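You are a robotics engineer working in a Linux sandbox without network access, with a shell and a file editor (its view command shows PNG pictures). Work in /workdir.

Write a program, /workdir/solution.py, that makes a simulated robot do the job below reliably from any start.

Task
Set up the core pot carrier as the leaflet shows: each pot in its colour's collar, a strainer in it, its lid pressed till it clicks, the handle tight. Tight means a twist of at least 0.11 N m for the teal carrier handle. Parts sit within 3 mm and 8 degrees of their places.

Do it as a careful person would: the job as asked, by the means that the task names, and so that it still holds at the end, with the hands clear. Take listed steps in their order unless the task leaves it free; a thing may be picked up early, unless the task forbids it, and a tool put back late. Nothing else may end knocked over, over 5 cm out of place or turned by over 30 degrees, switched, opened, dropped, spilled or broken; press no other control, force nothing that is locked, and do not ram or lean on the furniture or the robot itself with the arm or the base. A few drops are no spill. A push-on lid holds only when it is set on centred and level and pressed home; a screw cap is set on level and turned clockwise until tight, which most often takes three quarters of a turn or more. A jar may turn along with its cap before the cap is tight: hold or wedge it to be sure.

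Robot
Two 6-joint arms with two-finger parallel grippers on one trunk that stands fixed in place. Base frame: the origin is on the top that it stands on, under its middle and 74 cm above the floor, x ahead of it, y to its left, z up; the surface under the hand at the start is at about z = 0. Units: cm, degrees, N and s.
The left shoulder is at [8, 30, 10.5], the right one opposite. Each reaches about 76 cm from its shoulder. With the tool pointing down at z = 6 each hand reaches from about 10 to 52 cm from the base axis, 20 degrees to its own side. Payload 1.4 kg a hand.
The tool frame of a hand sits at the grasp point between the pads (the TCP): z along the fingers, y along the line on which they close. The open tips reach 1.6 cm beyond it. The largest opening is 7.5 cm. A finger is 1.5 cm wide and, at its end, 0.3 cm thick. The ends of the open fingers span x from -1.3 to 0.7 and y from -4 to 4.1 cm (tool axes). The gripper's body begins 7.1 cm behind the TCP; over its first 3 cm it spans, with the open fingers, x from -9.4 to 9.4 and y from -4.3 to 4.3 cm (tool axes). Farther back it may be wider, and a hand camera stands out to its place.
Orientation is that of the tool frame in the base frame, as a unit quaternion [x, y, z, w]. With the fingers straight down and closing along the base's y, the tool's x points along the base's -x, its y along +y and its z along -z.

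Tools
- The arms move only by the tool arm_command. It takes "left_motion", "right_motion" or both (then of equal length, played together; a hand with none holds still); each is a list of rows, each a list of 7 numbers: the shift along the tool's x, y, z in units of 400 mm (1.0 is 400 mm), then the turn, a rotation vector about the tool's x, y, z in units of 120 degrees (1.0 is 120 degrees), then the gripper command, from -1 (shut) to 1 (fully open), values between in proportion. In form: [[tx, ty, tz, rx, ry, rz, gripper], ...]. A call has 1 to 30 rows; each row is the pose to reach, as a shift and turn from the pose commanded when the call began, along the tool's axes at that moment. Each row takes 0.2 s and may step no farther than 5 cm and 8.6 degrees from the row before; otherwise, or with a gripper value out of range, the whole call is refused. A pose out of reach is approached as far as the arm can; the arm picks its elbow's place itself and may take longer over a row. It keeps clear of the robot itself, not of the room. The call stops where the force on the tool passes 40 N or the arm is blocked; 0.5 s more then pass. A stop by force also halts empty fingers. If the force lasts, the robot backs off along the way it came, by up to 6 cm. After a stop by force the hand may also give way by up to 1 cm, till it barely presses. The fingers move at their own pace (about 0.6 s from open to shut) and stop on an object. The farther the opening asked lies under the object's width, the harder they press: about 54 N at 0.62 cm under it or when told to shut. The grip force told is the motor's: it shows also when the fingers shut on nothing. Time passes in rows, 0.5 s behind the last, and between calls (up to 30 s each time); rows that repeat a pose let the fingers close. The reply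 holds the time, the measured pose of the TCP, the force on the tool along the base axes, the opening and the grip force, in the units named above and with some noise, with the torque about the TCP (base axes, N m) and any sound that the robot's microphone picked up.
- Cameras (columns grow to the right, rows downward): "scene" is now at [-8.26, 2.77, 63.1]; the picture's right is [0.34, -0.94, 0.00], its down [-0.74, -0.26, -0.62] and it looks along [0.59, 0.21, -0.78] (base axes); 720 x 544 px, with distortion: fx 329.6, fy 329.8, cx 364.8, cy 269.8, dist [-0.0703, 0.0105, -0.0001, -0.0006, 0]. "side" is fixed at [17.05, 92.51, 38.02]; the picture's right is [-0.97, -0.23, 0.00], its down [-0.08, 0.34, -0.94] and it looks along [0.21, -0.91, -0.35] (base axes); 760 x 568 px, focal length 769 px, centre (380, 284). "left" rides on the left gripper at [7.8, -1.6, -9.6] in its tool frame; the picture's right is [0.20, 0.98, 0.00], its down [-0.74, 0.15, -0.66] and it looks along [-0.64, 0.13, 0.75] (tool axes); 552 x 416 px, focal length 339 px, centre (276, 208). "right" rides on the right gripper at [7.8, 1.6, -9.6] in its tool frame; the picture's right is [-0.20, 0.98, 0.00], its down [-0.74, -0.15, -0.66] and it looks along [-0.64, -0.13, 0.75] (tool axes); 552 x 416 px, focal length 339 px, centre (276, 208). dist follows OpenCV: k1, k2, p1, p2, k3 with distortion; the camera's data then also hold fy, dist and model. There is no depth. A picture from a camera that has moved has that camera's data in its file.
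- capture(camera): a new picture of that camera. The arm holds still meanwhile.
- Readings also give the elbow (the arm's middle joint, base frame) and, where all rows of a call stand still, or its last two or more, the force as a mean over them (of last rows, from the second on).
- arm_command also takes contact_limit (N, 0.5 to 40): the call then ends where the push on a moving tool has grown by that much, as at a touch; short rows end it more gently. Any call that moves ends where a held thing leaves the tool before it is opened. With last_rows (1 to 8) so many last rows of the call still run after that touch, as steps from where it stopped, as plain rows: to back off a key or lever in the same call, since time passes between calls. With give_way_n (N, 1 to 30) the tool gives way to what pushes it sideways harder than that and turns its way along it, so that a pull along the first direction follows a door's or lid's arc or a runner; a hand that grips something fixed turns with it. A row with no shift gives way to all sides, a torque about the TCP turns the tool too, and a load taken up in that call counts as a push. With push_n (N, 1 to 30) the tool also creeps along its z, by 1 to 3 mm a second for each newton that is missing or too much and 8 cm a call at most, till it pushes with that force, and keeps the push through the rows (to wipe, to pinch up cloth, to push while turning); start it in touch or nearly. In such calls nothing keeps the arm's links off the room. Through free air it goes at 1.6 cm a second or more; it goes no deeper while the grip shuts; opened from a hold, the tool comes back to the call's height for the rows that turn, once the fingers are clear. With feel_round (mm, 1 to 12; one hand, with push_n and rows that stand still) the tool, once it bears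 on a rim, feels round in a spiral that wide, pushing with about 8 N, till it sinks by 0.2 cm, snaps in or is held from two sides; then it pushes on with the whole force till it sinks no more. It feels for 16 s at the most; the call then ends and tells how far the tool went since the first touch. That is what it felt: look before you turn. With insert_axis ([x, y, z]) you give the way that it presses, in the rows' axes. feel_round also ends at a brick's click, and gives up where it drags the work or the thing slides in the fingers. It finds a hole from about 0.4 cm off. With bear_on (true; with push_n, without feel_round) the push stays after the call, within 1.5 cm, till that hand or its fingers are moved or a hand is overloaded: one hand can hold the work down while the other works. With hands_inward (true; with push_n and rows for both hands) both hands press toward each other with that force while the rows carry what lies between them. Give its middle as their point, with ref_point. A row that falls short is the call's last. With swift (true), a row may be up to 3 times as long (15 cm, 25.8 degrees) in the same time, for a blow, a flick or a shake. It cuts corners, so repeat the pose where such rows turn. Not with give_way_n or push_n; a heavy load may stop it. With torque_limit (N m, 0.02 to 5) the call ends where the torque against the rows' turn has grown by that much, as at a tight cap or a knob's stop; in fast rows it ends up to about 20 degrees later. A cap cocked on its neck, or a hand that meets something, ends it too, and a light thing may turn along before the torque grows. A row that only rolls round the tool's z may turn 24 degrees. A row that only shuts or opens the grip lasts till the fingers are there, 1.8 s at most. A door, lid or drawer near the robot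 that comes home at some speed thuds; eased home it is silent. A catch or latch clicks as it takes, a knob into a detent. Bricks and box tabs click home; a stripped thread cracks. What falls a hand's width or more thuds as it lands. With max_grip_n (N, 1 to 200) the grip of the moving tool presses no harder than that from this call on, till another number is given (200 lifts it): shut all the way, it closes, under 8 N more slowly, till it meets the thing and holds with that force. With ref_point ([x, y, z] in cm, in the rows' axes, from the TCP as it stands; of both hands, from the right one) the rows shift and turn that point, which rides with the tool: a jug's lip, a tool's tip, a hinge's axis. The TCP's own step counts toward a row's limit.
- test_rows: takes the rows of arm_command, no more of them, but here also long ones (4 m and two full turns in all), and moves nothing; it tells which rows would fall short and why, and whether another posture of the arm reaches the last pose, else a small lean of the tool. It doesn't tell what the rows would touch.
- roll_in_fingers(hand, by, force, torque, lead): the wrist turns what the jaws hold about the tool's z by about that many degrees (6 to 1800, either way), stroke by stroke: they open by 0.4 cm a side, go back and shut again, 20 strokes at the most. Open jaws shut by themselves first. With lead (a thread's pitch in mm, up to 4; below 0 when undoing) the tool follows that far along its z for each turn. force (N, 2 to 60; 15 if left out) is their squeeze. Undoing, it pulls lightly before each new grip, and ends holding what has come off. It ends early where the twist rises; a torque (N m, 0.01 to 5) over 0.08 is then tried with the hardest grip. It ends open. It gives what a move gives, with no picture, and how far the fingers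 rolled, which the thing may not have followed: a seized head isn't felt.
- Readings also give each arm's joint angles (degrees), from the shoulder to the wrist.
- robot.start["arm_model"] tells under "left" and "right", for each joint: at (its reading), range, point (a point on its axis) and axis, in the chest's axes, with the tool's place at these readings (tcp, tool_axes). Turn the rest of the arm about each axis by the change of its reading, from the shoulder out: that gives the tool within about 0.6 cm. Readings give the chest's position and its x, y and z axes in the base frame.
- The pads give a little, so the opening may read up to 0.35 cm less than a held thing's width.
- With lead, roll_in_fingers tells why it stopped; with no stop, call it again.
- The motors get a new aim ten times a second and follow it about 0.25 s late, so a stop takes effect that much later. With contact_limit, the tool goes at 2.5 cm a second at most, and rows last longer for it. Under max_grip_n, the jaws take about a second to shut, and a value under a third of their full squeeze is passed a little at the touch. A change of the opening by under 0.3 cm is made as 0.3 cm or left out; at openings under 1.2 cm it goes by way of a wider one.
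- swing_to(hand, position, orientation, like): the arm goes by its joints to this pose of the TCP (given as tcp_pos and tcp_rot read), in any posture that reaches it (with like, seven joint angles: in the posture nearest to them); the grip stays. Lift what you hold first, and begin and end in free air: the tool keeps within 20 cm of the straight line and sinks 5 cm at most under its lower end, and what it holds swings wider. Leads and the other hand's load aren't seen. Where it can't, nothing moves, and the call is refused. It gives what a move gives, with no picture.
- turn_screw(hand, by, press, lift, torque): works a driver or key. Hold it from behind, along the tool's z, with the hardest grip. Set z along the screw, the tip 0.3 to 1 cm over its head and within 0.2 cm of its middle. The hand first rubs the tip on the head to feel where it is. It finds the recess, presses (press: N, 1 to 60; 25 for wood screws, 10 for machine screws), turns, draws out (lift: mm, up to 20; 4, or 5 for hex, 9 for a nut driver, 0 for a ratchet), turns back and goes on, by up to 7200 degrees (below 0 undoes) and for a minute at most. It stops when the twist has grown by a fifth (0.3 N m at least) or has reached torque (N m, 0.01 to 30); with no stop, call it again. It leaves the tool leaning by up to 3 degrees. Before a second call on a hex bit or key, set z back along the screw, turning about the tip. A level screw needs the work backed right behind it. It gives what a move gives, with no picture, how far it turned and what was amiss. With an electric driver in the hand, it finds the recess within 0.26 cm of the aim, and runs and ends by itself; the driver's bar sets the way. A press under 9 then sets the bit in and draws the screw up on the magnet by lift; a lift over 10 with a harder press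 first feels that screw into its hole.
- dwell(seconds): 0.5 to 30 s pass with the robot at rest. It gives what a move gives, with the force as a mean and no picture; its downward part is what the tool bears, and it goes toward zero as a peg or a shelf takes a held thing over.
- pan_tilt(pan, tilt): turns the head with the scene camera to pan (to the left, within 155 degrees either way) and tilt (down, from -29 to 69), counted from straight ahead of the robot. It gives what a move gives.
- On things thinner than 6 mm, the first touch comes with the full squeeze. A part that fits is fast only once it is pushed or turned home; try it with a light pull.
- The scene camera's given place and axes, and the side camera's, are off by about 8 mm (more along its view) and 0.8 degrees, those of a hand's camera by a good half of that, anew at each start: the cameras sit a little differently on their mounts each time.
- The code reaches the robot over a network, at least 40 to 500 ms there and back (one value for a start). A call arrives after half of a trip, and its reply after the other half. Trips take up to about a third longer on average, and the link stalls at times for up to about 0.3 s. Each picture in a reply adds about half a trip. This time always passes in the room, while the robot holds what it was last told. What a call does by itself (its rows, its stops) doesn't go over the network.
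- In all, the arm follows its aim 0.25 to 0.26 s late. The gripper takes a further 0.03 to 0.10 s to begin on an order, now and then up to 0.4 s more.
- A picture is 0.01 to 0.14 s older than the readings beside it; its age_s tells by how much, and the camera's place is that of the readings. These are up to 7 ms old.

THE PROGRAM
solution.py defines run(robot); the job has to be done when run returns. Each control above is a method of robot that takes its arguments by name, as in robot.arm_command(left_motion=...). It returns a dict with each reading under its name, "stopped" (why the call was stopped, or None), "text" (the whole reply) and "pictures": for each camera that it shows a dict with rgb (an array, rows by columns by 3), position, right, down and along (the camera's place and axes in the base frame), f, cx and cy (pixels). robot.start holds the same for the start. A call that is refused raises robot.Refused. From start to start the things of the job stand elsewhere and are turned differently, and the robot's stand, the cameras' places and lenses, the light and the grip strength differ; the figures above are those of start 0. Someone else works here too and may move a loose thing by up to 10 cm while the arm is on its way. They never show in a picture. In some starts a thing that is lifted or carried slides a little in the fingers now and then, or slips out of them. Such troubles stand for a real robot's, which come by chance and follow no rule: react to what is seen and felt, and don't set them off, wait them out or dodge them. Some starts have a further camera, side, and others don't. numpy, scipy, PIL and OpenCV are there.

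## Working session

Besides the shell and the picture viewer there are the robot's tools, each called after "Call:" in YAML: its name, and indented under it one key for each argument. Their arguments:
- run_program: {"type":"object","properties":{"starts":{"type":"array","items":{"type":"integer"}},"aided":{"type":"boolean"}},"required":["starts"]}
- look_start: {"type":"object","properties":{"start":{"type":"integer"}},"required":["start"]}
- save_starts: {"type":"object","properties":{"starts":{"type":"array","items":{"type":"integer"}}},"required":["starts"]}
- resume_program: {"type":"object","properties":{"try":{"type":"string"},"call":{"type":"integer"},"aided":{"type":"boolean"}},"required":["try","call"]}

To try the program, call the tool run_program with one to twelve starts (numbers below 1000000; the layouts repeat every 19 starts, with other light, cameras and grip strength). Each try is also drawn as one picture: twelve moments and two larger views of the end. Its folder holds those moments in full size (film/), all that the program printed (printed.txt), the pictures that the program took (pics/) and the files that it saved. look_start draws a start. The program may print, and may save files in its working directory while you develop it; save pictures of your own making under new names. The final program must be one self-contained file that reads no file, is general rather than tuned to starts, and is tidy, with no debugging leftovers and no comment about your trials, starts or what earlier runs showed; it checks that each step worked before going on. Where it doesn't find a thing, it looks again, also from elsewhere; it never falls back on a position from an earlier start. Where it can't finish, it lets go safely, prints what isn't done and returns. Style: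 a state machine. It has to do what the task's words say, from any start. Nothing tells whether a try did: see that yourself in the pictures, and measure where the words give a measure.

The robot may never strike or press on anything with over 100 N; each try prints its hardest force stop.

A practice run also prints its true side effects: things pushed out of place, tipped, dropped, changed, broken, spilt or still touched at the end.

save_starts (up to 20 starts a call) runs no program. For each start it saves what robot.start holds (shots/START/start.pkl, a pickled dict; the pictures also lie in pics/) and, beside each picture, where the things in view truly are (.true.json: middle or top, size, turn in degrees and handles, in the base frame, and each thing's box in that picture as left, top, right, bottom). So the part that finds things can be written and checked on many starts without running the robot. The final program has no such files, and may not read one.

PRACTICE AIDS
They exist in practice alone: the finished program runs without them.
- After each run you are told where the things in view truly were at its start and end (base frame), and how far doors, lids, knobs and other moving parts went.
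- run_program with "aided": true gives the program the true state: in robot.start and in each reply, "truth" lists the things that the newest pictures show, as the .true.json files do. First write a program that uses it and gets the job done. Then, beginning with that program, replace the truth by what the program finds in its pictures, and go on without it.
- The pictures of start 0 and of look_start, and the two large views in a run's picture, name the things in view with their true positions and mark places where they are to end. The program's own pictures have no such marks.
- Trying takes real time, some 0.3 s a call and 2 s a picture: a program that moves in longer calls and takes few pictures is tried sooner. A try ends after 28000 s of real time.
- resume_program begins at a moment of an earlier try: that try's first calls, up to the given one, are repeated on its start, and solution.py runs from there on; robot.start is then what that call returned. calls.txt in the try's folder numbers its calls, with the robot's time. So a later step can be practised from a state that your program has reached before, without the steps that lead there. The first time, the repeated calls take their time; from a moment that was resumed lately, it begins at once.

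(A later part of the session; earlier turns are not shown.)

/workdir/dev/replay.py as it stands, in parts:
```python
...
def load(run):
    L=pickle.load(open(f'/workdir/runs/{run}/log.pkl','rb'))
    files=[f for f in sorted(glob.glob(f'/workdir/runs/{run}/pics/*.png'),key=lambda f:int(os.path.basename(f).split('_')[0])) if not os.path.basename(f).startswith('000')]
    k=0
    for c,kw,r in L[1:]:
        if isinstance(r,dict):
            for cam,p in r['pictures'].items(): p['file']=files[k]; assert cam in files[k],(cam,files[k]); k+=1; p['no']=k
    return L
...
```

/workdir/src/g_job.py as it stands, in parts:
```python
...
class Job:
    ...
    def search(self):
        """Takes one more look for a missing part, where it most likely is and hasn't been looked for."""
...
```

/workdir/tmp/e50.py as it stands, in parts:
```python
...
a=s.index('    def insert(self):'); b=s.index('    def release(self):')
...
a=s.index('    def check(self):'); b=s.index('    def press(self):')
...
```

```bash
cd /workdir && d=$(ls -d runs/* | tail -1); echo $d; grep -E "^TRIAL|Error|Stopped" $d/notes.txt | sort -s -k2,2 | cut -c7-170
```

```text
runs/022_start1
H before [-0.    0.    4.96] z2 4.01 after [-0.    0.02  3.97] tilt 0.2 F [ 0.8 -0.1  0.8] IN loc [-0.19  0.    2.13] 11 pic 2
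H before [ 0.01 -0.06  4.86] z2 4.49 after [0.14 0.25 4.48] tilt 0.5 F [ 0.6 -1.1  4.8] -- loc [-0.22 -0.    2.16] 11 pic 10
H before [ 0.04 -0.18  4.95] z2 3.95 after [-0.04  0.08  3.94] tilt 0.2 F [1.6 0.6 1.3] IN loc [-0.25 -0.01  2.17] 10 pic 18
H before [-0.17 -0.12  4.67] z2 4.43 after [0.04 0.06 4.44] tilt 0.5 F [2.  0.7 4.7] -- loc [-0.29 -0.01  2.18] 8 pic 26
H before [-0.03 -0.01  4.98] z2 4.13 after [-0.09  0.01  4.13] tilt 0.3 F [0.9 0.9 1.5] IN loc [-0.32 -0.01  2.19] 7 pic 34
H before [-0.01 -0.01  4.97] z2 4.40 after [0.01 0.07 4.43] tilt 0.4 F [1.  0.7 3.1] -- loc [-0.37 -0.01  2.18] 5 pic 42
H before [ 0.01 -0.04  4.84] z2 3.97 after [0.03 0.06 3.98] tilt 0.2 F [-0.2  1.1  1.3] IN loc [-0.37 -0.02  2.18] 4 pic 50
H before [-0.07 -0.13  4.93] z2 4.41 after [ 0.02 -0.01  4.4 ] tilt 0.8 F [-1.9 -1.   2.8] -- loc [-0.39 -0.02  2.17] 4 pic 58
H before [-0.11 -0.    4.97] z2 4.10 after [-0.03 -0.08  4.14] tilt 0.3 F [3.  1.3 2.8] IN loc [-0.42 -0.02  2.17] 2 pic 66
I before [-0.1  -0.02  4.9 ] z2 4.05 after [ 0.06 -0.03  4.04] tilt 0.3 F [-0.1  0.7  0.5] IN loc [-0.2  -0.    2.14] 11 pic 4
I before [-0.06  0.09  4.9 ] z2 3.90 after [ 0.02 -0.1   3.9 ] tilt 0.3 F [-2.3 -1.4 -1.1] IN loc [-0.23 -0.01  2.16] 11 pic 12
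I before [-0.11  0.04  4.98] z2 4.47 after [ 0.15 -0.06  4.46] tilt 0.9 F [-4.1 -0.9  2.1] -- loc [-0.27 -0.01  2.18] 9 pic 20
I before [-0.06  0.02  4.95] z2 4.06 after [ 0.11 -0.05  4.07] tilt 0.3 F [ 0.4 -0.4  0.4] IN loc [-0.3  -0.01  2.18] 8 pic 28
I before [-0.16 -0.01  4.92] z2 4.12 after [ 0.06 -0.1   4.12] tilt 0.5 F [1.2 0.4 1.6] IN loc [-0.33 -0.01  2.19] 7 pic 36
I before [-0.    0.07  4.94] z2 4.39 after [0.2  0.08 4.41] tilt 0.9 F [ 1.6 -0.2  5.6] -- loc [-0.37 -0.01  2.18] 5 pic 44
I before [-0.12  0.05  4.91] z2 4.41 after [ 0.11 -0.    4.45] tilt 0.7 F [-4.  -1.7  1.5] -- loc [-0.37 -0.02  2.17] 4 pic 52
I before [-0.11  0.06  4.84] z2 3.91 after [ 0.02 -0.02  3.93] tilt 0.3 F [-0.4 -1.1  1. ] IN loc [-0.4  -0.02  2.17] 3 pic 60
I before [-0.06  0.18  4.89] z2 4.06 after [ 0.11 -0.13  4.07] tilt 0.5 F [ 0.3 -0.7  1.6] IN loc [-0.43 -0.01  2.18] 2 pic 68
J before [-0.04 -0.04  4.87] z2 4.01 after [-0.03  0.05  4.  ] tilt 0.3 F [0.9 0.5 0.2] IN loc [-0.21 -0.    2.15] 11 pic 6
J before [-0.15  0.15  4.93] z2 4.07 after [-0.02 -0.11  4.07] tilt 0.3 F [-4.9 -2.2 -1.7] IN loc [-0.23 -0.01  2.17] 11 pic 14
J before [-0.04 -0.04  4.94] z2 4.43 after [0.09 0.1  4.46] tilt 0.6 F [-4.9 -1.4  3.6] -- loc [-0.27 -0.01  2.18] 9 pic 22
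J before [-0.16 -0.    4.94] z2 3.91 after [-0.02 -0.08  3.91] tilt 0.2 F [ 0.8 -0.4 -0.8] IN loc [-0.3  -0.01  2.19] 8 pic 30
J before [-0.09  0.2   4.94] z2 3.92 after [ 0.01 -0.08  3.93] tilt 0.4 F [-0.4  0.   0.4] IN loc [-0.33 -0.01  2.19] 7 pic 38
J before [-0.13 -0.07  4.81] z2 4.41 after [0.21 0.14 4.42] tilt 1.0 F [1.6 0.9 3. ] -- loc [-0.37 -0.01  2.18] 5 pic 46
J before [-0.03 -0.01  4.94] z2 4.38 after [ 0.19 -0.03  4.39] tilt 0.8 F [-3.5 -2.6  2. ] -- loc [-0.38 -0.02  2.17] 4 pic 54
J before [-0.14  0.12  4.91] z2 4.12 after [ 0.03 -0.18  4.13] tilt 0.2 F [0.3 0.  1.1] IN loc [-0.4  -0.02  2.17] 3 pic 62
J before [-0.09  0.18  4.85] z2 4.05 after [ 0.09 -0.13  4.07] tilt 0.2 F [0.4 0.5 1.1] IN loc [-0.43 -0.01  2.18] 2 pic 70
L before [-0.05  0.02  4.82] z2 4.15 after [ 0.06 -0.07  4.15] tilt 0.5 F [0.4 0.6 1.3] IN loc [-0.22 -0.    2.15] 11 pic 8
L before [-0.02  0.07  4.97] z2 4.09 after [ 0.15 -0.03  4.08] tilt 0.8 F [ 0.6 -0.1  0.6] IN loc [-0.24 -0.01  2.17] 10 pic 16
L before [-0.12 -0.09  4.84] z2 4.45 after [ 0.16 -0.08  4.45] tilt 1.1 F [-1.1  0.3  2.7] -- loc [-0.28 -0.01  2.18] 9 pic 24
L before [-0.07 -0.09  4.89] z2 4.12 after [ 0.08 -0.08  4.12] tilt 0.5 F [-0.6  0.1  0.8] IN loc [-0.31 -0.01  2.19] 7 pic 32
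L before [ 0.05 -0.19  4.88] z2 4.43 after [ 0.11 -0.1   4.46] tilt 1.2 F [ 0.1 -0.4  2.9] -- loc [-0.35 -0.01  2.18] 6 pic 40
L before [-0.05 -0.08  4.97] z2 4.43 after [-0.01 -0.16  4.45] tilt 0.4 F [1.2 0.6 3.1] -- loc [-0.37 -0.01  2.18] 5 pic 48
L before [-0.11 -0.06  4.76] z2 4.43 after [-0.02 -0.14  4.42] tilt 0.7 F [-1.  -0.7  2.4] -- loc [-0.39 -0.02  2.18] 4 pic 56
L before [-0.23  0.12  4.82] z2 3.93 after [ 0.13 -0.05  3.95] tilt 0.6 F [-5.5 -1.6 -1.5] IN loc [-0.41 -0.02  2.17] 3 pic 64
L before [ 0.   -0.12  4.96] z2 4.49 after [ 0.12 -0.06  4.49] tilt 0.8 F [-4.1 -2.8  0.7] -- loc [-0.44 -0.01  2.18] 2 pic 72
```

```bash
cd /workdir; tail -7 runs/022_start1/notes.txt | cut -c1-190; ls runs/022_start1 runs/022_start1/film | head -30; python - <<'E'
import cv2
im=cv2.imread('/workdir/runs/022_start1/film.png'); print(im.shape)
cv2.imwrite('/workdir/tmp/a.png',im[600:])
E
```

```text
  #200 pic 72 right
      ok  disc sup 0.92/127 chi 0 step [-0.02  0.02 -0.02] [-0.  0.  0.] at [ 30.4  -17.34   0.  ] tilt 0.0
      BAD red pot sup 0.00/9 chi 0 step [0. 0. 0.] [0. 0. 0.] at [ 35.95 -17.37   1.23] tilt 1.2 loc [ 5.55 -0.03  1.23]
      ok  lid sup 1.00/46 chi 0 step [ 0.01  0.   -0.01] [ 0.2 -0.2  0. ] at [ 36.07 -17.43   4.49] tilt 0.8 loc [-0.44 -0.01  2.18] miss [ 0.12 -0.06]
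TRIAL L before [ 0.   -0.12  4.96] z2 4.49 after [ 0.12 -0.06  4.49] tilt 0.8 F [-4.1 -2.8  0.7] -- loc [-0.44 -0.01  2.18] 2 pic 72
  #201 t688.9 arm r n3 [ 35.59 -17.69   7.01] F [-1.8 -0.8 -0.4] Tz 0.0 w 3.74 g 11.7   
  #202 t690.3 arm r n4 [ 35.57 -17.7    9.82] F [-0.4  0.9 -0.3] Tz -0.04 w 3.74 g 11.9   
runs/022_start1:
calls.txt
film
film.png
notes.txt
pics
printed.txt
solution.py

runs/022_start1/film:
00_406s.png
01_428s.png
02_452s.png
03_479s.png
04_508s.png
05_535s.png
06_535s.png
07_566s.png
08_599s.png
09_634s.png
10_669s.png
11_690s.png
(1000, 1280, 3)
```

View /workdir/tmp/a.png

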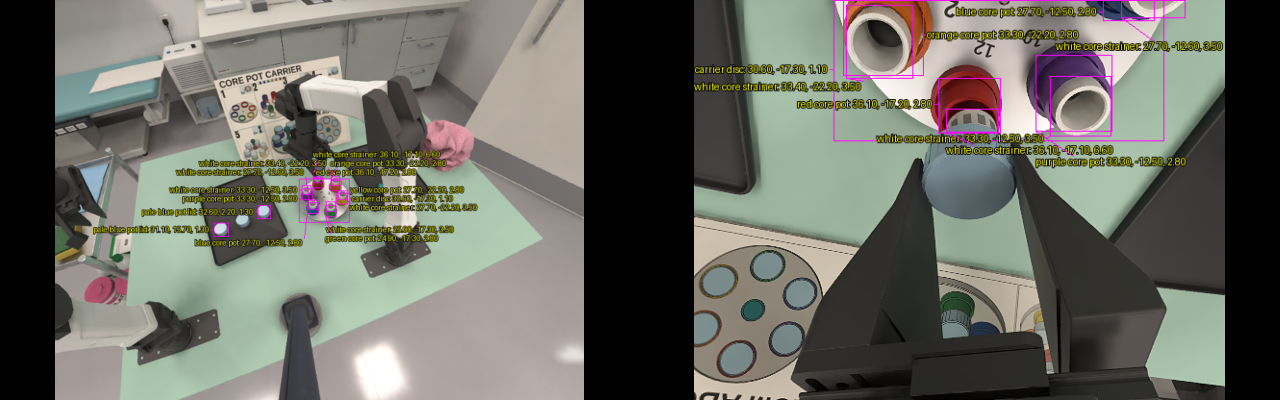

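```bash
cd /workdir && cat > dev/t35.py <<'E'
import re,sys,pickle,numpy as np
num=lambda s:np.array([float(x) for x in s.split()])
for run in sys.argv[1:]:
    L=pickle.load(open(f'/workdir/runs/{run}/log.pkl','rb')); call=None; state=''; line=''
    for l in open(f'/workdir/runs/{run}/notes.txt'):
        if l[:1].isupper():
            state=l.split()[0]
            if state=='RELEASE' and line: print(run[-6:],line); line=''
        m=re.match(r'  #(\d+) pic',l)
        if m: call=int(m[1])
        m=re.search(r'ok  lid sup.*at \[(.*?)\] tilt ([\d.]+).*miss',l)
        if m and state in('INSERT','CARRY','ALIGN'):
            at=num(m[1]); tr=L[call][2].get('truth') or []
            near=lambda w:min((t for t in tr if w in t['name'] and 'lid' not in t['name']),key=lambda t:np.hypot(*(np.array(t['centre'])-at)[:2]),default=None)
            s,p=near('strainer'),near('pot')
            ok=lambda t:t and np.hypot(*(np.array(t['centre'])-at)[:2])<1.5
            line+=' %s%.1f(%s;%s)'%(state[0],at[2],'%.1f,%d'%(s['centre'][2],s['tilt']) if ok(s) else '','%d'%p['tilt'] if ok(p) else '')
E
python dev/t35.py 020_start1 020_start7 020_start4 | cut -c1-520
```

```text
start1  C7.3(3.5,0;0) A5.8(3.5,0;0) A5.0(3.5,0;0) I4.5(3.6,6;4) I4.5(3.4,4;1) I4.5(3.4,3;1) I4.5(3.5,5;1) I4.5(3.4,2;0) I4.5(3.5,5;1) I4.5(3.4,2;0) C7.3(3.5,0;0) A5.7(3.5,0;0) A5.0(3.5,0;0) A4.8(3.5,0;0) A4.8(3.5,0;0) I4.5(3.4,1;0)
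start1  C7.2(3.5,0;0) A5.8(3.5,0;0) A5.0(3.5,0;0) A4.8(3.5,0;0) A4.7(3.5,0;0) I4.5(3.4,2;0) I4.5(3.4,1;0) I4.5(3.4,1;0) I4.5(3.4,1;0) I4.5(3.4,4;1) I4.5(3.5,6;2) I4.5(3.4,3;1) C7.3(3.5,0;0) A5.9(3.5,0;0) A4.9(3.5,0;0) A4.9(3.5,0;0) A4.9(3.5,0;0) I4.4(3.4,1;0)
start1  C7.2(3.5,0;0) A5.8(3.5,0;0) A5.0(3.5,0;0) A4.6(3.5,0;0) I4.5(3.5,2;0) I4.2(3.4,0;0)
start1  C7.1(3.5,0;0) A5.8(3.5,0;0) A4.9(3.5,0;0) I4.6(3.4,0;0) I4.2(3.4,0;0)
start1  C7.1(3.5,0;0) A5.9(3.5,0;0) A5.0(3.5,0;0) A4.9(3.5,0;0) I4.1(3.5,0;0)
start1  C7.4(3.5,0;0) A5.6(3.5,0;0) A4.9(3.5,0;0) A4.8(3.5,0;0) I4.5(3.5,7;2) I4.6(3.4,2;1) I4.6(3.4,3;1) I4.6(3.5,5;1) I4.5(3.4,1;0) I4.6(3.5,5;1) I4.6(3.5,5;1) C7.3(3.5,0;0) A5.7(3.5,0;0) A4.9(3.5,0;0) A4.8(3.5,0;0) A4.8(3.5,0;0) I4.5(3.4,3;1)
start1  C7.4(3.5,0;0) A5.7(3.5,0;0) A4.9(3.5,0;0) I4.0(3.5,1;1)
start1  C7.3(3.5,0;0) A5.7(3.5,0;0) A4.9(3.5,0;0) A4.8(3.5,0;0) A4.8(3.5,0;0) I4.5(3.4,3;1) I4.6(3.4,4;1) I4.5(3.4,1;0) I4.5(3.4,2;1) I4.6(3.4,3;1) I4.5(3.4,3;1) I4.5(3.5,5;1) C7.3(3.5,0;0) A5.7(3.5,0;0) A4.9(3.5,0;0) I4.5(3.4,2;0) I4.2(3.5,1;1)
start7  C7.2(3.5,0;0) A5.8(3.5,0;0) A4.9(3.5,0;0) A4.8(3.5,0;0) A4.7(3.5,0;0) I4.5(3.5,7;3) I4.5(3.4,4;1) I4.5(3.4,3;1) I4.5(3.4,3;1) I4.5(3.4,2;1) I4.5(3.4,3;2) I4.5(3.4,2;1) C7.2(3.5,0;0) A5.8(3.5,0;0) A5.0(3.5,0;0) I4.5(3.4,2;0)
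start7  C7.3(3.5,0;0) A5.7(3.5,0;0) A5.0(3.5,0;0) I4.5(3.5,4;1) I4.5(3.5,4;1) I4.5(3.4,1;0) I4.5(3.4,4;1) I4.6(3.4,0;0) I4.5(3.5,5;1) I4.2(3.4,0;0)
start7  C7.3(3.5,0;0) A5.9(3.5,0;0) A4.9(3.5,0;0) A4.9(3.5,0;0) I4.1(3.4,0;0)
start7  C7.3(3.5,0;0) A5.8(3.5,0;0) A4.9(3.5,0;0) A4.8(3.5,0;0) A4.8(3.5,0;0) I4.5(3.6,7;5) I4.5(3.4,0;0) I4.5(3.4,3;1) I4.5(3.4,3;1) I4.5(3.5,4;1) I4.5(3.4,2;1) I4.5(3.4,1;0) C7.3(3.5,0;0) A5.7(3.5,0;0) A4.8(3.5,0;0) A4.7(3.5,0;0) I4.5(3.4,3;1)
start7  C7.1(3.5,0;0) A5.8(3.5,0;0) A4.8(3.5,0;0) I4.5(3.4,2;1) I4.2(3.5,0;0)
start7  C7.2(3.5,0;0) A5.7(3.5,0;0) A4.9(3.5,0;0) A4.9(3.5,0;0) I4.5(3.4,2;1) I4.5(3.4,2;1) I4.5(3.4,2;1) I4.5(3.4,1;0) I4.6(3.4,0;0) I4.5(3.4,3;1) I4.6(3.4,0;0) C7.2(3.5,0;0) A5.7(3.5,0;0) A4.9(3.5,0;0) A4.9(3.5,0;0) A4.8(3.5,0;0) I4.5(3.4,4;1) I4.5(3.4,2;0) I4.5(3.5,4;1) I4.5(3.5,4;1) I4.5(3.4,0;0) I4.1(3.5,0;0)
start7  C7.3(3.5,0;0) A5.6(3.5,0;0) A4.9(3.5,0;0) A4.8(3.5,0;0) A4.8(3.5,0;0) I4.1(3.5,0;0)
start4  C7.2(3.5,0;0) A5.7(3.5,0;0) A4.8(3.5,0;0) A4.8(3.5,0;0) I4.5(3.4,2;1) I4.2(3.4,0;0)
start4  C7.2(3.5,0;0) A5.7(3.5,0;0) A4.9(3.5,0;0) I4.2(3.4,0;0)
start4  C7.3(3.5,0;0) A5.7(3.5,0;0) A4.8(3.5,0;0) A4.8(3.5,0;0) A4.8(3.5,0;0) I4.5(3.4,3;1) I4.5(3.4,2;1) I4.5(3.4,3;1) I4.5(3.4,2;1) I4.5(3.4,3;1) I4.5(3.4,2;1) I4.5(3.4,2;1) C7.3(3.5,0;0) A5.8(3.5,0;0) A4.9(3.5,0;0) I4.5(3.4,4;1)
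start4  C7.3(3.5,0;0) A5.8(3.5,0;0) A4.9(3.5,0;0) A4.8(3.5,0;0) A4.9(3.5,0;0) I4.6(3.4,2;1) I4.6(3.5,4;0) I4.2(3.5,1;1)
start4  C7.3(3.5,0;0) A5.7(3.5,0;0) A4.9(3.5,0;0) A4.8(3.5,0;0) A4.8(3.5,0;0) I4.6(3.4,2;1) I4.5(3.6,9;7) I4.6(3.5,6;2) I4.7(3.5,4;3) I4.6(3.5,4;0) I4.7(3.5,4;1) I4.6(3.5,4;3) C7.2(3.4,0;0) A5.7(3.4,0;0) A4.9(3.4,0;0) A4.8(3.4,0;0) A4.8(3.4,0;0) I4.5(3.5,6;1) I4.6(3.4,0;0) I4.5(3.5,5;2) I4.5(3.4,2;0) I4.6(3.4,0;0) I4.2(3.4,0;0)
start4  C7.3(3.5,0;0) A5.8(3.5,0;0) A5.1(3.5,4;3) A5.1(3.5,7;4) A5.1(3.6,9;3) I4.4(3.5,3;0) I4.5(3.4,2;1) I4.1(3.4,0;0)
```

```bash
cd /workdir && wc -l src/*.py && cat build.py && cat dev/p7.py
```

```text
   183 src/a_geometry.py
   432 src/b_vision.py
    72 src/c_belief.py
   239 src/d_arm.py
   384 src/e_bench.py
   315 src/f_plan.py
   557 src/g_job.py
  2182 total
import glob,sys
parts=[open(f).read().rstrip()+'\n' for f in sorted(glob.glob('/workdir/src/[a-y]_*.py'))]
for extra in sys.argv[1:]: parts.append(open('/workdir/dev/'+extra+'.py').read())
open('/workdir/solution.py','w').write('\n\n'.join(parts))
CK='/workdir/runs/020_start1/ck_309.bin'
def _keys(job,keys,pace=0.25,spin=3.0,rest=1):
    """keys: (z, offset, rotvec in degrees) of the lid's foot"""
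    arm=job.move.arm; hs=[]
    for z,off,rv in keys:
        h=job.over_seat(z); foot=job.seat_of('lid','red',z); R=turn(np.radians(rv))
        hs.append(Pose(R@h.R,foot+off+R@(h.p-foot)))
    arm.follow(np.array([arm.true]+[arm.angles_for(h) for h in hs]),pace,rest=rest,spin=spin)
def run(robot):
    try:
        self=job=_loads(open(CK,'rb').read(),robot); _S['job']=job; _LOG.append(0)
        job.part.drums=part_drums('lid')
        b=job.bench; arm=job.move.arm; part=job.part; rng=np.random.default_rng(1); entered=False; O=0*UP
        for k in range(36):
            mode='HIJL'[k%4]
            if entered:
                d=0.25*heading(rng.uniform(0,360))
                _keys(job,[(4.9,d,O),(4.35,d,O),(4.35,2*d,O),(4.9,2*d,O)],0.4)
            arm.glide(self.over_seat(4.95),0.4); self.jostle(); self.watch()
            m0=(part.pose().p-self.seat_of('lid','red',0)).round(2)
            y=unit(at_height(arm.hand.R[:,1],0)); ax=dict(H=y,I=-y,J=np.cross(UP,y)*(-1)**(k//4),L=UP)[mode]; low=np.cross(ax,UP)
            if mode=='L': _keys(job,[(4.25,O,O),(4.2,O,20*UP),(4.15,O,-20*UP),(4.0,O,O)],spin=6)
            else: _keys(job,[(5.0,0.3*low,10*ax),(4.6,0.3*low,10*ax),(4.55,-0.2*low,10*ax),(4.3,-0.2*low,O),(4.2,O,O),(4.0,O,O)])
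            z2=part.pose().p[2]; F=arm.force.copy()
            self.jostle(2); self.watch(); m=part.pose().p-self.seat_of('lid','red',0); entered=m[2]<4.3
            say('TRIAL',mode,'before',m0,'z2 %.2f'%z2,'after',m,'tilt %.1f'%part.tilt,'F',F,'IN' if entered else '--','loc',part.local.p,'%.0f'%angle_between(part.local.axis,-UP),'pic',_S['pic'])
            arm.glide(self.over_seat(4.95).shifted(m*(1,1,0)),0.4)
        arm.rise(3)
    except BaseException:
        say(_tb.format_exc()); print(_tb.format_exc()[-300:])
```

```bash
cd /workdir && cat src/g_job.py
```

```text
# ---------------------------------------------------------------------------------------------- the job

CENTRE = "centre"
STEPS = [(kind, colour) for kind in SHAPES for colour in COLOURS] + [("handle", CENTRE)]
GRIP = dict(pot=14.0, strainer=14.0, lid=14.0, handle=32.0)  # N
# Heights of a part's foot: as it arrives over the carrier, as it enters its seat, and as it is let go.
HOVER = dict(pot=5.0, strainer=6.9, lid=7.3, handle=6.3)
ENTRY = dict(pot=COLLAR_TOP, strainer=POT_RIM, lid=POT_RIM + 0.25, handle=STUD_TOP)
LET_GO = dict(pot=SEAT["pot"], strainer=2.25, lid=4.1, handle=1.55)
ENTERED = dict(pot=1.85, strainer=3.85, lid=4.37, handle=2.25)  # a foot is in its seat under this height
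CENTRED = dict(pot=0.35, strainer=0.35, lid=0.42, handle=0.13)  # and this near to the seat's axis
PLAINLY = dict(pot=0.65, strainer=0.65, lid=0.83, handle=0.65)  # the share of an outline with which one look is enough
PRESS_LIMIT = 33.0  # N
SNUG, TIGHT = 0.09, 0.19  # N m over the drag of the thread and the wrist
MOST_TURNS = 12
VIEWS = (dict(), dict(roll=55, lean=5), dict(roll=-55, lean=25))
MOST_PECKS, MOST_TRIES, MOST_LOOKS, MOST_TROUBLES = 7, 16, 18, 20


class Job:
    """The state machine: each state is a method that gives the next state."""

    def __init__(self, robot):
        self.bench = Bench(robot)
        self.planner = Planner(self.bench)
        self.link, self.arms, self.disc = self.bench.link, self.bench.arms, self.bench.disc
        self.part = self.move = self.lessons = self.unseen = None
        self.looks = self.troubles = self.clicks = self.turns = 0
        self.drags, self.verified = [0.06], False

    def run(self):
        state = self.survey
        while state:
            try:
                state = state()
            except (Stopped, self.link.robot.Refused):
                self.troubles += 1
                state = self.recover if self.troubles < MOST_TROUBLES else self.finish if self.troubles < MOST_TROUBLES + 3 else None
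        for kind, berth in self.pending():
            print(f"Not done: {kind} ({berth})")

    # ---- helpers

    def pending(self):
        """The leaflet's steps that are still to do, in their order."""
        parts = [self.bench.seated(*step) for step in STEPS]
        return [step for step, part in zip(STEPS, parts) if not (part and part.fast)]

    def arms_near(self, place):
        return sorted(self.arms, key=lambda arm: span(arm.chain.base, place))

    def park(self, arm):
        if not arm.parked:
            arm.follow(self.planner.route(arm, arm.park, arm.opening))

    def travel(self, arm, pose, opening=None):
        for other in self.arms:
            if other is not arm:
                self.park(other)
        path = self.planner.route(arm, arm.angles_for(pose), max(arm.opening, opening or 0))
        arm.follow(path, opening=opening, rest=1)

    def inspect(self, target, arms=None, **how):
        """Looks at a place with the camera of the first arm that can, and takes in all that it shows."""
        for arm in arms or self.arms_near(target):
            pose = self.planner.viewpoint(arm, target, **how)
            if pose:
                self.travel(arm, pose, None if arm.held else WIDE)
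                view = self.bench.look(arm.camera, fingers=arm.fingers_seen < 3 and not arm.held)
                self.bench.sweep(view)
                return view
        return None

    def overview(self, target):
        for arm in self.arms:
            self.park(arm)
        sight = target - self.bench.scene.pose().p
        tilt = np.degrees(np.arctan2(-sight[2], span(sight, 0 * UP)))
        self.link.call("pan_tilt", pan=float(np.clip(bearing(sight), -90, 90)), tilt=float(np.clip(tilt, 40, 68)))
        self.link.call("dwell", seconds=0.5)
        view = self.bench.look(self.bench.scene)
        self.bench.chart(view)
        self.bench.sweep(view)

    def seat_of(self, kind, berth, height):
        """The place, at a height, on the axis that a part of the kind is to have."""
        if berth == CENTRE:
            return at_height(self.disc.pose().p, height)
        pot = self.bench.seated("pot", berth)
        return at_height(pot.pose().p if pot and kind != "pot" else self.disc.pose()(collar_offset(berth)), height)

    def hand_for(self, foot, axis=UP):
        """The hand's pose, turned as planned, that holds the part along the axis with its foot at that place."""
        R, local = self.move.leave.hand.R, self.part.local
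        R = turn_onto(R @ local.axis, axis) @ R
        return Pose(R, foot - R @ local.p)

    def over_seat(self, height):
        foot = self.seat_of(self.part.kind, self.move.berth, height)
        return self.move.arm.tipped(self.hand_for(foot), foot)

    def off_seat(self, part):
        return span(part.pose().p, self.seat_of(part.kind, part.berth or self.move.berth, 0))

    def taking_stance(self):
        """The planned hold on the part where it is now believed to be, or None if that no longer suits."""
        move, part, planned = self.move, self.part, self.move.take.part
        tilt = posture(np.degrees(np.arctan2(-planned.R[2, 0], planned.R[2, 2])))
        if not part.known or span(part.pose().p, planned.p) > 1.5 or posture(part.tilt) != abs(tilt):
            return None
        frame = max(level_frames(part.pose(), part.height, tilt), key=lambda frame: np.trace(frame.R.T @ planned.R))
        stance = self.planner.stance(move.arm, [frame], move.grip, move.opening, [part])
        return stance if np.isfinite(stance.cost) and np.linalg.norm(frame.step_from(planned)[3:]) < np.radians(25) else None

    def watch_carrier(self, view, berth):
        found = self.bench.find_disc(view)
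        for part in self.bench.parts:
            guide = part.kind == "lid" if berth == CENTRE else part.kind == "pot" and part.berth == berth
            if found and guide and part.berth and part is not self.part:
                self.bench.confirm(view, part)
        return found

    def watch(self):
        """Looks at the held part, which may have slid, and at where it is to go; tells whether both were seen."""
        bench, part, view = self.bench, self.part, self.bench.look(self.move.arm.camera)
        slide = spread((0.35, 0.02, 0.8), (1, 8, 1), 0.8 * UP - part.local.p)
        bench.belief.loosen(part.slot, 0.004 * slide)
        found = not self.move.berth or self.watch_carrier(view, self.move.berth)
        return bench.recover(view, part, slide) and found

    def jostle(self, share=1.0):
        """Allows for the carrier having been nudged."""
        self.bench.belief.loosen(self.disc.slot, share ** 2 * spread((0.04, 0.04, 0), (0, 0, 0.4)))

    def seat(self, part, berth, height, doubt):
        """Takes a part for one that rests in its seat."""
        self.move.arm.held, part.berth = None, berth
        part.put(self.disc, upright(self.disc.pose().inverse()(self.seat_of(part.kind, berth, height))), doubt)
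        self.bench.refill()

    def sits_well(self, part):
        raised = part.pose().p[2] - SEAT[part.kind]
        return self.off_seat(part) < 0.35 and part.tilt < 11 and -0.5 < raised < dict(pot=0.45, strainer=0.6, lid=0.65, handle=0.95)[part.kind]

    def unseat(self, part, seen):
        """Takes a part on the carrier for a loose one again."""
        self.bench.belief.attach(part, None)
        part.berth, part.fast, part.home, part.known, part.vague = None, False, False, seen, not seen
        self.bench.refill()

    def berth_for(self, part):
        """Its own seat or else the farthest open one, with the place of the part's foot as it is let go there."""
        base = self.arms_near(self.disc.pose().p)[0].chain.base
        berths = [part.colour] if part.colour else [berth for kind, berth in self.pending() if kind == part.kind]
        berth = max(berths, key=lambda berth: span(self.seat_of(part.kind, berth, 0), base))
        return berth, self.seat_of(part.kind, berth, LET_GO[part.kind])

    def twisted(self):
        """How far the hand has turned clockwise since the stroke began."""
        move = self.move
        return float((bearing(move.leave.hand.R[:, 1]) - bearing(move.arm.hand.R[:, 1]) + 90) % 360 - 90)

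    def twist(self, angle, push, **options):
        """Swings the hand about the carrier's axis to that angle of the stroke, aiming push cm lower."""
        arm, start, pivot = self.move.arm, self.move.leave.hand, self.disc.pose().p
        R = about(2, -np.linspace(self.twisted(), angle, 25))
        arm.follow(arm.chain.inverse(R @ start.R, pivot + R @ (start.p - pivot) - push * UP), spin=7.5, **options)

    # ---- states

    def survey(self):
        """Clears the view and finds the table and what is on it."""
        bench = self.bench
        if not len(bench.places):
            view = bench.view(self.link.robot.start["pictures"]["scene"], bench.scene)
            bench.chart(view)
            bench.sweep(view)
        for arm in self.arms:
            arm.follow(np.linspace(arm.true, self.planner.raised(arm, arm.true, 3), 4), opening=WIDE)
            arm.follow(np.linspace(arm.true, arm.tucked(arm.true[0]), 8))
            arm.park = self.planner.parking(arm)
        places = [35 * heading(angle) for angle in (0.0, 40.0, -40.0)]
        for place in [self.disc.pose().p] * self.disc.known + places:
            self.overview(place)
            if self.disc.known:
                return self.choose
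        for place in places:
            self.inspect(place, distance=34, lowest=18)
            if self.disc.known:
                return self.choose
        return self.finish

    def calibrate(self):
        """Shows the disc to each hand's camera from several sides, which tells where the hands truly are."""
        if self.lessons is None:
            views = (dict(distance=30, lowest=15),) + VIEWS[1:]
            self.lessons = [(arm, how) for arm in self.arms_near(self.disc.pose().p)[::-1] for how in views]
        arm, how = self.lessons.pop(0)
        self.inspect(self.disc.middle(), [arm], **how)
        return self.choose

    def choose(self):
        """Picks the next part and plans its move."""
        bench, pending = self.bench, self.pending()
        if not self.disc.known:
            return self.survey
        if self.lessons != []:
            return self.calibrate
        if not pending:
            return self.finish if self.verified else self.verify
        kind = pending[0][0]
        parts = [part for part in bench.parts if part.kind == kind and not part.fast]
        if max(part.tries for part in parts) > MOST_TRIES:
            return self.finish
        self.part = next((part for part in parts if part.berth), None)
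        if self.part:
            self.part.tries += 1
            return self.check
        self.part = min(parts, key=lambda part: (part.known, not part.vague))
        if not any(part.known for part in parts) or (self.part.vague and not self.part.known and self.looks < 4):
            return self.search
        base = self.arms_near(self.disc.pose().p)[0].chain.base
        part = self.part = min((part for part in parts if part.known), key=lambda part: span(part.middle(), base) + 20 * part.stuck
                               - 30 * (span(part.middle(), self.disc.pose().p) < DISC_RADIUS + 1 or part.vague))
        part.tries += 1
        self.move = None if part.vague else self.planner.next_move(part, *self.berth_for(part))
        return self.approach if self.move else self.make_room if part.stuck % 2 and not part.vague else self.examine

    def make_room(self):
        """Moves a neighbour away from a part that the fingers can't get at."""
        self.part.stuck += 1
        middle = self.part.middle()
        near = [part for part in self.bench.parts if part.loose and not part.vague and 0 < span(part.middle(), middle) < 9]
        for part in sorted(near, key=lambda part: span(part.middle(), middle)):
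            self.move = self.planner.transfer(part, SHIFTS, *self.berth_for(part))
            if self.move:
                self.part = part
                return self.approach
        return self.examine

    def search(self):
        """Takes one more look for a missing part, where it most likely is and hasn't been looked for."""
        bench, part = self.bench, self.part
        if self.looks % (MOST_LOOKS // 2) == 0:
            self.unseen = bench.usable.copy()
        self.looks += 1
        part.vague |= self.looks > 4
        near = np.exp(-0.5 * (span(bench.grid, part.middle()) / 8) ** 2) * part.pose().p.any()
        odds = self.unseen * (np.where(bench.bare, 0.15, 1.0) + 20 * near)
        odds = cv2.GaussianBlur(np.float32(odds), (0, 0), 6 / MAP_STEP) * self.unseen
        target = bench.grid[np.unravel_index(odds.argmax(), odds.shape)]
        if self.looks % 4 == 2:
            self.overview(target)
        else:
            view = self.inspect(target, distance=28, lowest=14, **VIEWS[self.looks // 4 % 3])
            self.unseen &= span(bench.grid, target) > 5
            if view:
                shown = view.sample(cv2.erode(view.clear, np.ones((41, 41), np.uint8), borderValue=0), view.project(bench.grid)) > 0.5
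                self.unseen &= ~(shown & (span(bench.grid, view.pose.p) < 30))
        return self.choose if self.looks < MOST_LOOKS or part.known else self.finish

    def examine(self):
        """Looks closely at a part whose posture is unsure or for which no move was found."""
        part = self.part
        part.stuck += not part.vague
        part.unseen += 1
        self.inspect(part.middle(), distance=22, lowest=10, **VIEWS[(part.tries - 1) % 3])
        if part.unseen >= len(VIEWS):
            part.known, part.vague, self.looks = False, True, 0
        return self.choose

    def approach(self):
        """Hovers over the part and checks that it is still there and can be reached."""
        move, bench = self.move, self.bench
        self.travel(move.arm, move.take.hand.shifted(LIFT * UP), move.opening)
        view = bench.look(move.arm.camera)
        if self.part not in bench.sweep(view):
            return self.examine if self.part.known else self.choose
        return self.grasp if self.taking_stance() else self.choose

    def grasp(self):
        move, bench, part, arm = self.move, self.bench, self.part, self.move.arm
        arm.glide(self.taking_stance().hand, 1.2)
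        view = bench.look(arm.camera)
        if bench.recover(view, part, spread((0.4, 0.4, 0.05), 1), 0.45) or bench.in_view(view, part) < 0.4:
            arm.jaws(0, max_grip_n=GRIP[part.kind])
            if -0.6 < arm.opening - breadth(part, move.grip) < 0.12:
                bench.belief.attach(part, arm)
                middle, axis = part.local(UP * part.height / 2) * (1, 0, 1), part.local.axis
                R = turn_onto(UP, axis * ((0, 1, 0) if by_ends(move.grip) else (1, 0, 1)))  # the pads square it up
                part.local = Pose(R, middle - R[:, 2] * part.height / 2)
                bench.belief.loosen(part.slot, spread(0.02, (0.3, 0.7, 0.3)), (1, 0, 1, 0, 1, 0))
                arm.held, arm.clasp, self.looks, self.clicks = part, arm.opening, 0, self.link.clicks
                arm.rise(LIFT)
                return self.carry if move.berth else self.set_down
            arm.jaws(move.opening)
        self.planner.spurn(arm.hand)
        arm.rise(LIFT)
        part.vague = True
        return self.examine

    def set_down(self):
        """Leaves the held part on a bare place."""
        move, bench, part, arm = self.move, self.bench, self.part, self.move.arm
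        rest = move.leave.part
        high = rest.p + LIFT * UP
        self.travel(arm, arm.tipped(self.hand_for(high, rest.axis), high))
        self.watch()
        arm.glide(self.hand_for(rest.p + 0.8 * UP, rest.axis), 1.0)
        self.watch()
        arm.glide(self.hand_for(rest.p, rest.axis), 0.3)
        middle, tilt = at_height(part.middle(), 0), angle_between(rest.axis, UP)
        doubt = spread((0.3, 0.3, 0.01), 0.02) if posture(tilt) != 90 else spread((0.5, 0.5, 0.1), 4)
        arm.held, part.vague, part.stuck = None, tilt > 1, 0
        part.put(None, part.resting(middle, bearing(rest.axis), posture(tilt)), doubt)
        arm.jaws(move.opening)
        arm.rise(LIFT)
        bench.find_again(bench.look(arm.camera), part)
        part.vague |= not part.known
        return self.choose

    def put_away(self):
        """Finds a bare place for a held part that can't be seated as it is held."""
        move = self.move
        move.berth, move.leave = None, self.planner.putting_away(move.arm, self.part)
        return self.set_down if move.leave else self.finish

    def carry(self):
        """Brings the held part over its seat."""
        move, part, arm = self.move, self.part, self.move.arm
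        move.tries += 1
        foot = self.seat_of(part.kind, move.berth, LET_GO[part.kind])
        move.leave = self.planner.leaving(arm, part, part.local.inverse(), move.berth, foot)
        if not np.isfinite(move.leave.cost) or move.tries > 4:
            return self.put_away
        self.travel(arm, self.over_seat(HOVER[part.kind]))
        if not self.watch():
            if not self.inspect(self.disc.middle(), [arm], distance=30, lowest=15) or move.tries > 1:
                self.overview(self.disc.pose().p)
            return self.carry
        return self.align if self.off_seat(part) < 1.5 and part.pose().p[2] > HOVER[part.kind] - 1.5 else self.carry

    def align(self):
        """Lowers the held part in steps, by sight, to just over its seat."""
        part, arm = self.part, self.move.arm
        for gap in (1.3, 0.45) + (0.3,) * (5 if part.kind == "handle" else 2):
            arm.glide(self.over_seat(ENTRY[part.kind] + gap), 0.8)
            if not self.watch() or self.off_seat(part) > 1.0:
                arm.rise(HOVER[part.kind] - ENTRY[part.kind] - gap)
                return self.carry
            if gap < 1 and self.off_seat(part) < 0.07:
                break
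        return self.insert

    def insert(self):
        """Lowers the part into its seat. Where it bears on a rim instead, it is lifted a little and aimed anew."""
        part, move, arm = self.part, self.move, self.move.arm
        aside, slack = np.zeros(3), move.tries - 1
        for peck in range(MOST_PECKS):
            arm.glide(self.over_seat(LET_GO[part.kind]).shifted(aside + 0.035 * peck * heading(137.5 * peck)), 0.4)
            self.jostle()
            if not self.watch() or self.off_seat(part) > 1.0:
                break
            foot = part.pose().p
            rim = foot[2] + part.radius * np.sin(np.radians(part.tilt))
            if self.off_seat(part) < CENTRED[part.kind] + 0.03 * slack and rim < ENTERED[part.kind] + 0.15 * slack:
                return self.engage if part.kind == "handle" else self.release
            aside += 0.7 * (self.seat_of(part.kind, move.berth, foot[2]) - foot)
            aside *= 0.4 / max(np.linalg.norm(aside), 0.4)
            arm.glide(self.over_seat(ENTRY[part.kind] + 0.3).shifted(aside), 0.6)
        self.planner.spurn(arm.hand)
        arm.rise(max(HOVER[part.kind] - part.pose().p[2], 1.0), 0.8)
        return self.carry

    def release(self):
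        part, arm = self.part, self.move.arm
        part.home = self.link.clicks > self.clicks
        self.seat(part, self.move.berth, SEAT[part.kind] + 0.1 * (part.kind == "lid"), spread((0.06, 0.06, 0.2), 1.5))
        arm.jaws(2 * part.radius + 0.7)
        arm.rise(LIFT)
        return self.check

    def engage(self):
        """Begins the first stroke with the handle as it is held."""
        height = self.part.pose().p[2]
        self.move.leave.hand, self.turns = self.over_seat(height), 0
        self.seat(self.part, CENTRE, height, spread((0.07, 0.07, 0.1), 1))
        return self.screw

    def check(self):
        """Makes sure by sight that a part which was left on the carrier sits in its seat."""
        bench, part = self.bench, self.part
        arm = min(self.arms, key=lambda arm: span(arm.hand.p, part.middle()))
        well = amiss = 0
        for how in (None,) * bool(span(arm.hand.p, part.middle()) < 3) + VIEWS:
            view, believed = bench.look(arm.camera) if how is None else self.inspect(part.middle(), **how), part.local
            if not (view and self.watch_carrier(view, part.berth)):
                continue
            support = bench.recover(view, part, spread((0.4, 0.4, 0.7), (14, 14, 1)), guesses=part.cocked() if part.kind == "lid" else ())
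            if support and self.sits_well(part):
                well += 1 + (support > PLAINLY[part.kind])
            elif support > 0.7 and part.pose().p[2] > SEAT[part.kind] - 0.5:
                well, amiss = 0, amiss + 1
            else:
                part.put(self.disc, believed, spread((0.1, 0.1, 0.2), 2))
            if well >= 2:
                part.home &= bool(part.pose().p[2] < SEAT[part.kind] + 0.3)
                part.fast = part.home or part.kind in ("pot", "strainer")
                return self.choose if part.fast else self.press if part.kind == "lid" else self.reach
            if amiss >= 2:
                break
        self.unseat(part, amiss + well > 0)
        return self.choose

    def press(self):
        """Presses on the middle of a lid with shut fingertips, harder and harder, till it clicks."""
        lid = self.part
        move = self.move = self.planner.pressing(lid)
        if not move:
            return self.finish
        arm = move.arm
        self.travel(arm, move.take.hand.shifted(1.5 * UP), 0.0)
        view = self.bench.look(arm.camera)
        if not self.watch_carrier(view, lid.berth) or span(lid.pose().p, move.take.part.p) > 1:
            return self.choose
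        top = move.take.hand.shifted(lid.pose().p - move.take.part.p)
        arm.glide(top.shifted(0.15 * UP), 0.6)
        idle, self.clicks = arm.force[2], self.link.clicks
        for depth in np.arange(0.7, 4.0, 0.35):
            arm.glide(top.shifted(-depth * UP), 0.2)
            askew = arm.hand.p[2] - top.p[2] + lid.pose().p[2] > SEAT["lid"] + 0.68 + 0.1 * lid.stuck or span(arm.hand.p, top.p) > 0.6
            if self.link.clicks > self.clicks or arm.force[2] - idle > PRESS_LIMIT or askew:
                break
        arm.glide(top.shifted(0.3 * UP), 0.6, rest=0)
        arm.glide(top.shifted(3.0 * UP), 1.2)
        self.jostle()
        if self.link.clicks == self.clicks:
            lid.stuck += 1
            if lid.stuck % 2 == 0:
                self.unseat(lid, True)
            return self.choose
        lid.fast = lid.home = True
        lid.put(self.disc, upright(at_height(lid.local.p, SEAT["lid"])), spread((0.05, 0.05, 0.03), 0.5))
        return self.choose

    def reach(self):
        """Brings an open hand down round the knob of the handle that stands on the carrier."""
        handle = self.part
        move = self.move = self.planner.screwing(handle)
        if not move or self.turns > MOST_TURNS:
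            return self.finish
        self.travel(move.arm, move.take.hand.shifted(3.0 * UP), KNOB_OPENING)
        view = self.bench.look(move.arm.camera)
        if not (self.watch_carrier(view, CENTRE) and self.bench.confirm(view, handle)) or span(handle.pose().p, move.take.part.p) > 1:
            return self.choose
        move.arm.glide(move.take.hand.shifted(handle.pose().p - move.take.part.p), 1.0)
        return self.seize

    def seize(self):
        """Centres the open fingers on the knob, by sight, and grips it."""
        bench, move, handle, arm = self.bench, self.move, self.part, self.move.arm
        self.jostle(5)
        bench.belief.loosen(handle.slot, spread((0.01, 0.01, 0.06), 0.3))
        view = bench.look(arm.camera)
        if self.watch_carrier(view, CENTRE) and bench.confirm(view, handle) and self.sits_well(handle):
            move.leave.hand = Pose(move.leave.part.R, self.seat_of("handle", CENTRE, handle.pose().p[2])) @ move.grip
            arm.glide(Pose(move.leave.part.R, handle.pose().p) @ move.grip, 0.5)
            arm.jaws(0, max_grip_n=GRIP["handle"] if self.turns < 0.7 * MOST_TURNS else 200)
            if -0.6 < arm.opening - 2 * handle.radius < 0.3:
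                return self.screw
            arm.jaws(KNOB_OPENING)
        arm.rise(LIFT)
        return self.choose

    def screw(self):
        """One clockwise stroke, which ends early where the twist rises."""
        try:
            self.twist(self.move.leave.stroke, 0.9, torque_limit=SNUG)
        except Stopped:
            return self.tighten
        self.drags.append(self.move.arm.torque[2])
        return self.regrip

    def tighten(self):
        """Turns on in small steps, bearing down so that the disc stays put, till the twist is enough."""
        begun = self.twisted()
        for angle in np.arange(begun + 3, min(begun + 50, self.move.leave.stroke + 3), 6):
            self.twist(angle, 1.5, rest=2)
            if self.move.arm.torque[2] - np.median(self.drags) > TIGHT:
                self.part.home = True
                break
        return self.regrip

    def regrip(self):
        """Lets go of the knob, and swings back for the next stroke if one is needed."""
        arm = self.move.arm
        self.turns += max(self.twisted(), self.move.leave.stroke / 2) / 360
        self.twist(self.twisted(), 0.0, rest=1)
        arm.jaws(KNOB_OPENING)
        if self.part.home or self.turns > MOST_TURNS:
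            self.jostle(8)
            arm.rise(LIFT)
            return self.check
        self.twist(0.0, 0.0, rest=1)
        return self.seize

    def verify(self):
        """Looks the finished carrier over; a lid or the handle that doesn't show in its place is checked anew."""
        doubted = [part for part in self.bench.parts if part.kind in ("lid", "handle")]
        self.verified = True
        for how in VIEWS:
            view = doubted and self.inspect(self.disc.middle(), distance=28, lowest=15, **how)
            if view:
                doubted = [part for part in doubted if not (self.bench.confirm(view, part) and self.sits_well(part))]
        for part in doubted:
            part.fast = False
        return self.choose

    def recover(self):
        """After a stopped move: notes a part that was lost, and gets the hands clear."""
        bench = self.bench
        self.jostle(10)
        for arm in self.arms:
            part = arm.held
            if part and arm.empty and self.move.berth and self.off_seat(part) < 2:
                self.seat(part, self.move.berth, SEAT[part.kind], spread((0.06, 0.06, 0.3), 1.5))
            elif part and arm.empty:
                arm.held = None
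                part.put(None, upright(at_height(part.middle(), 0)), ANYWHERE)
                part.known, part.vague, self.looks = False, True, 0
            elif not part and arm.grip == -1 and arm.opening > 0.5:
                arm.jaws(arm.opening + 1.0)
            if not arm.parked:
                self.planner.spurn(arm.hand)
                arm.rise(3.0)
        if self.move and self.move.arm.held:
            return self.carry if self.move.berth else self.put_away
        return self.choose

    def finish(self):
        """Sets down what is still held and takes the hands away."""
        for arm in self.arms:
            if arm.held:
                stance = self.planner.putting_away(arm, arm.held)
                if stance:
                    self.travel(arm, stance.hand.shifted(LIFT * UP))
                    arm.glide(stance.hand, 0.6)
                arm.held = None
            if arm.grip == -1 and arm.opening > 0.5:
                arm.jaws(arm.opening + 1.2)
                arm.rise(LIFT)
            self.park(arm)
        return None


def run(robot):
    Job(robot).run()
```

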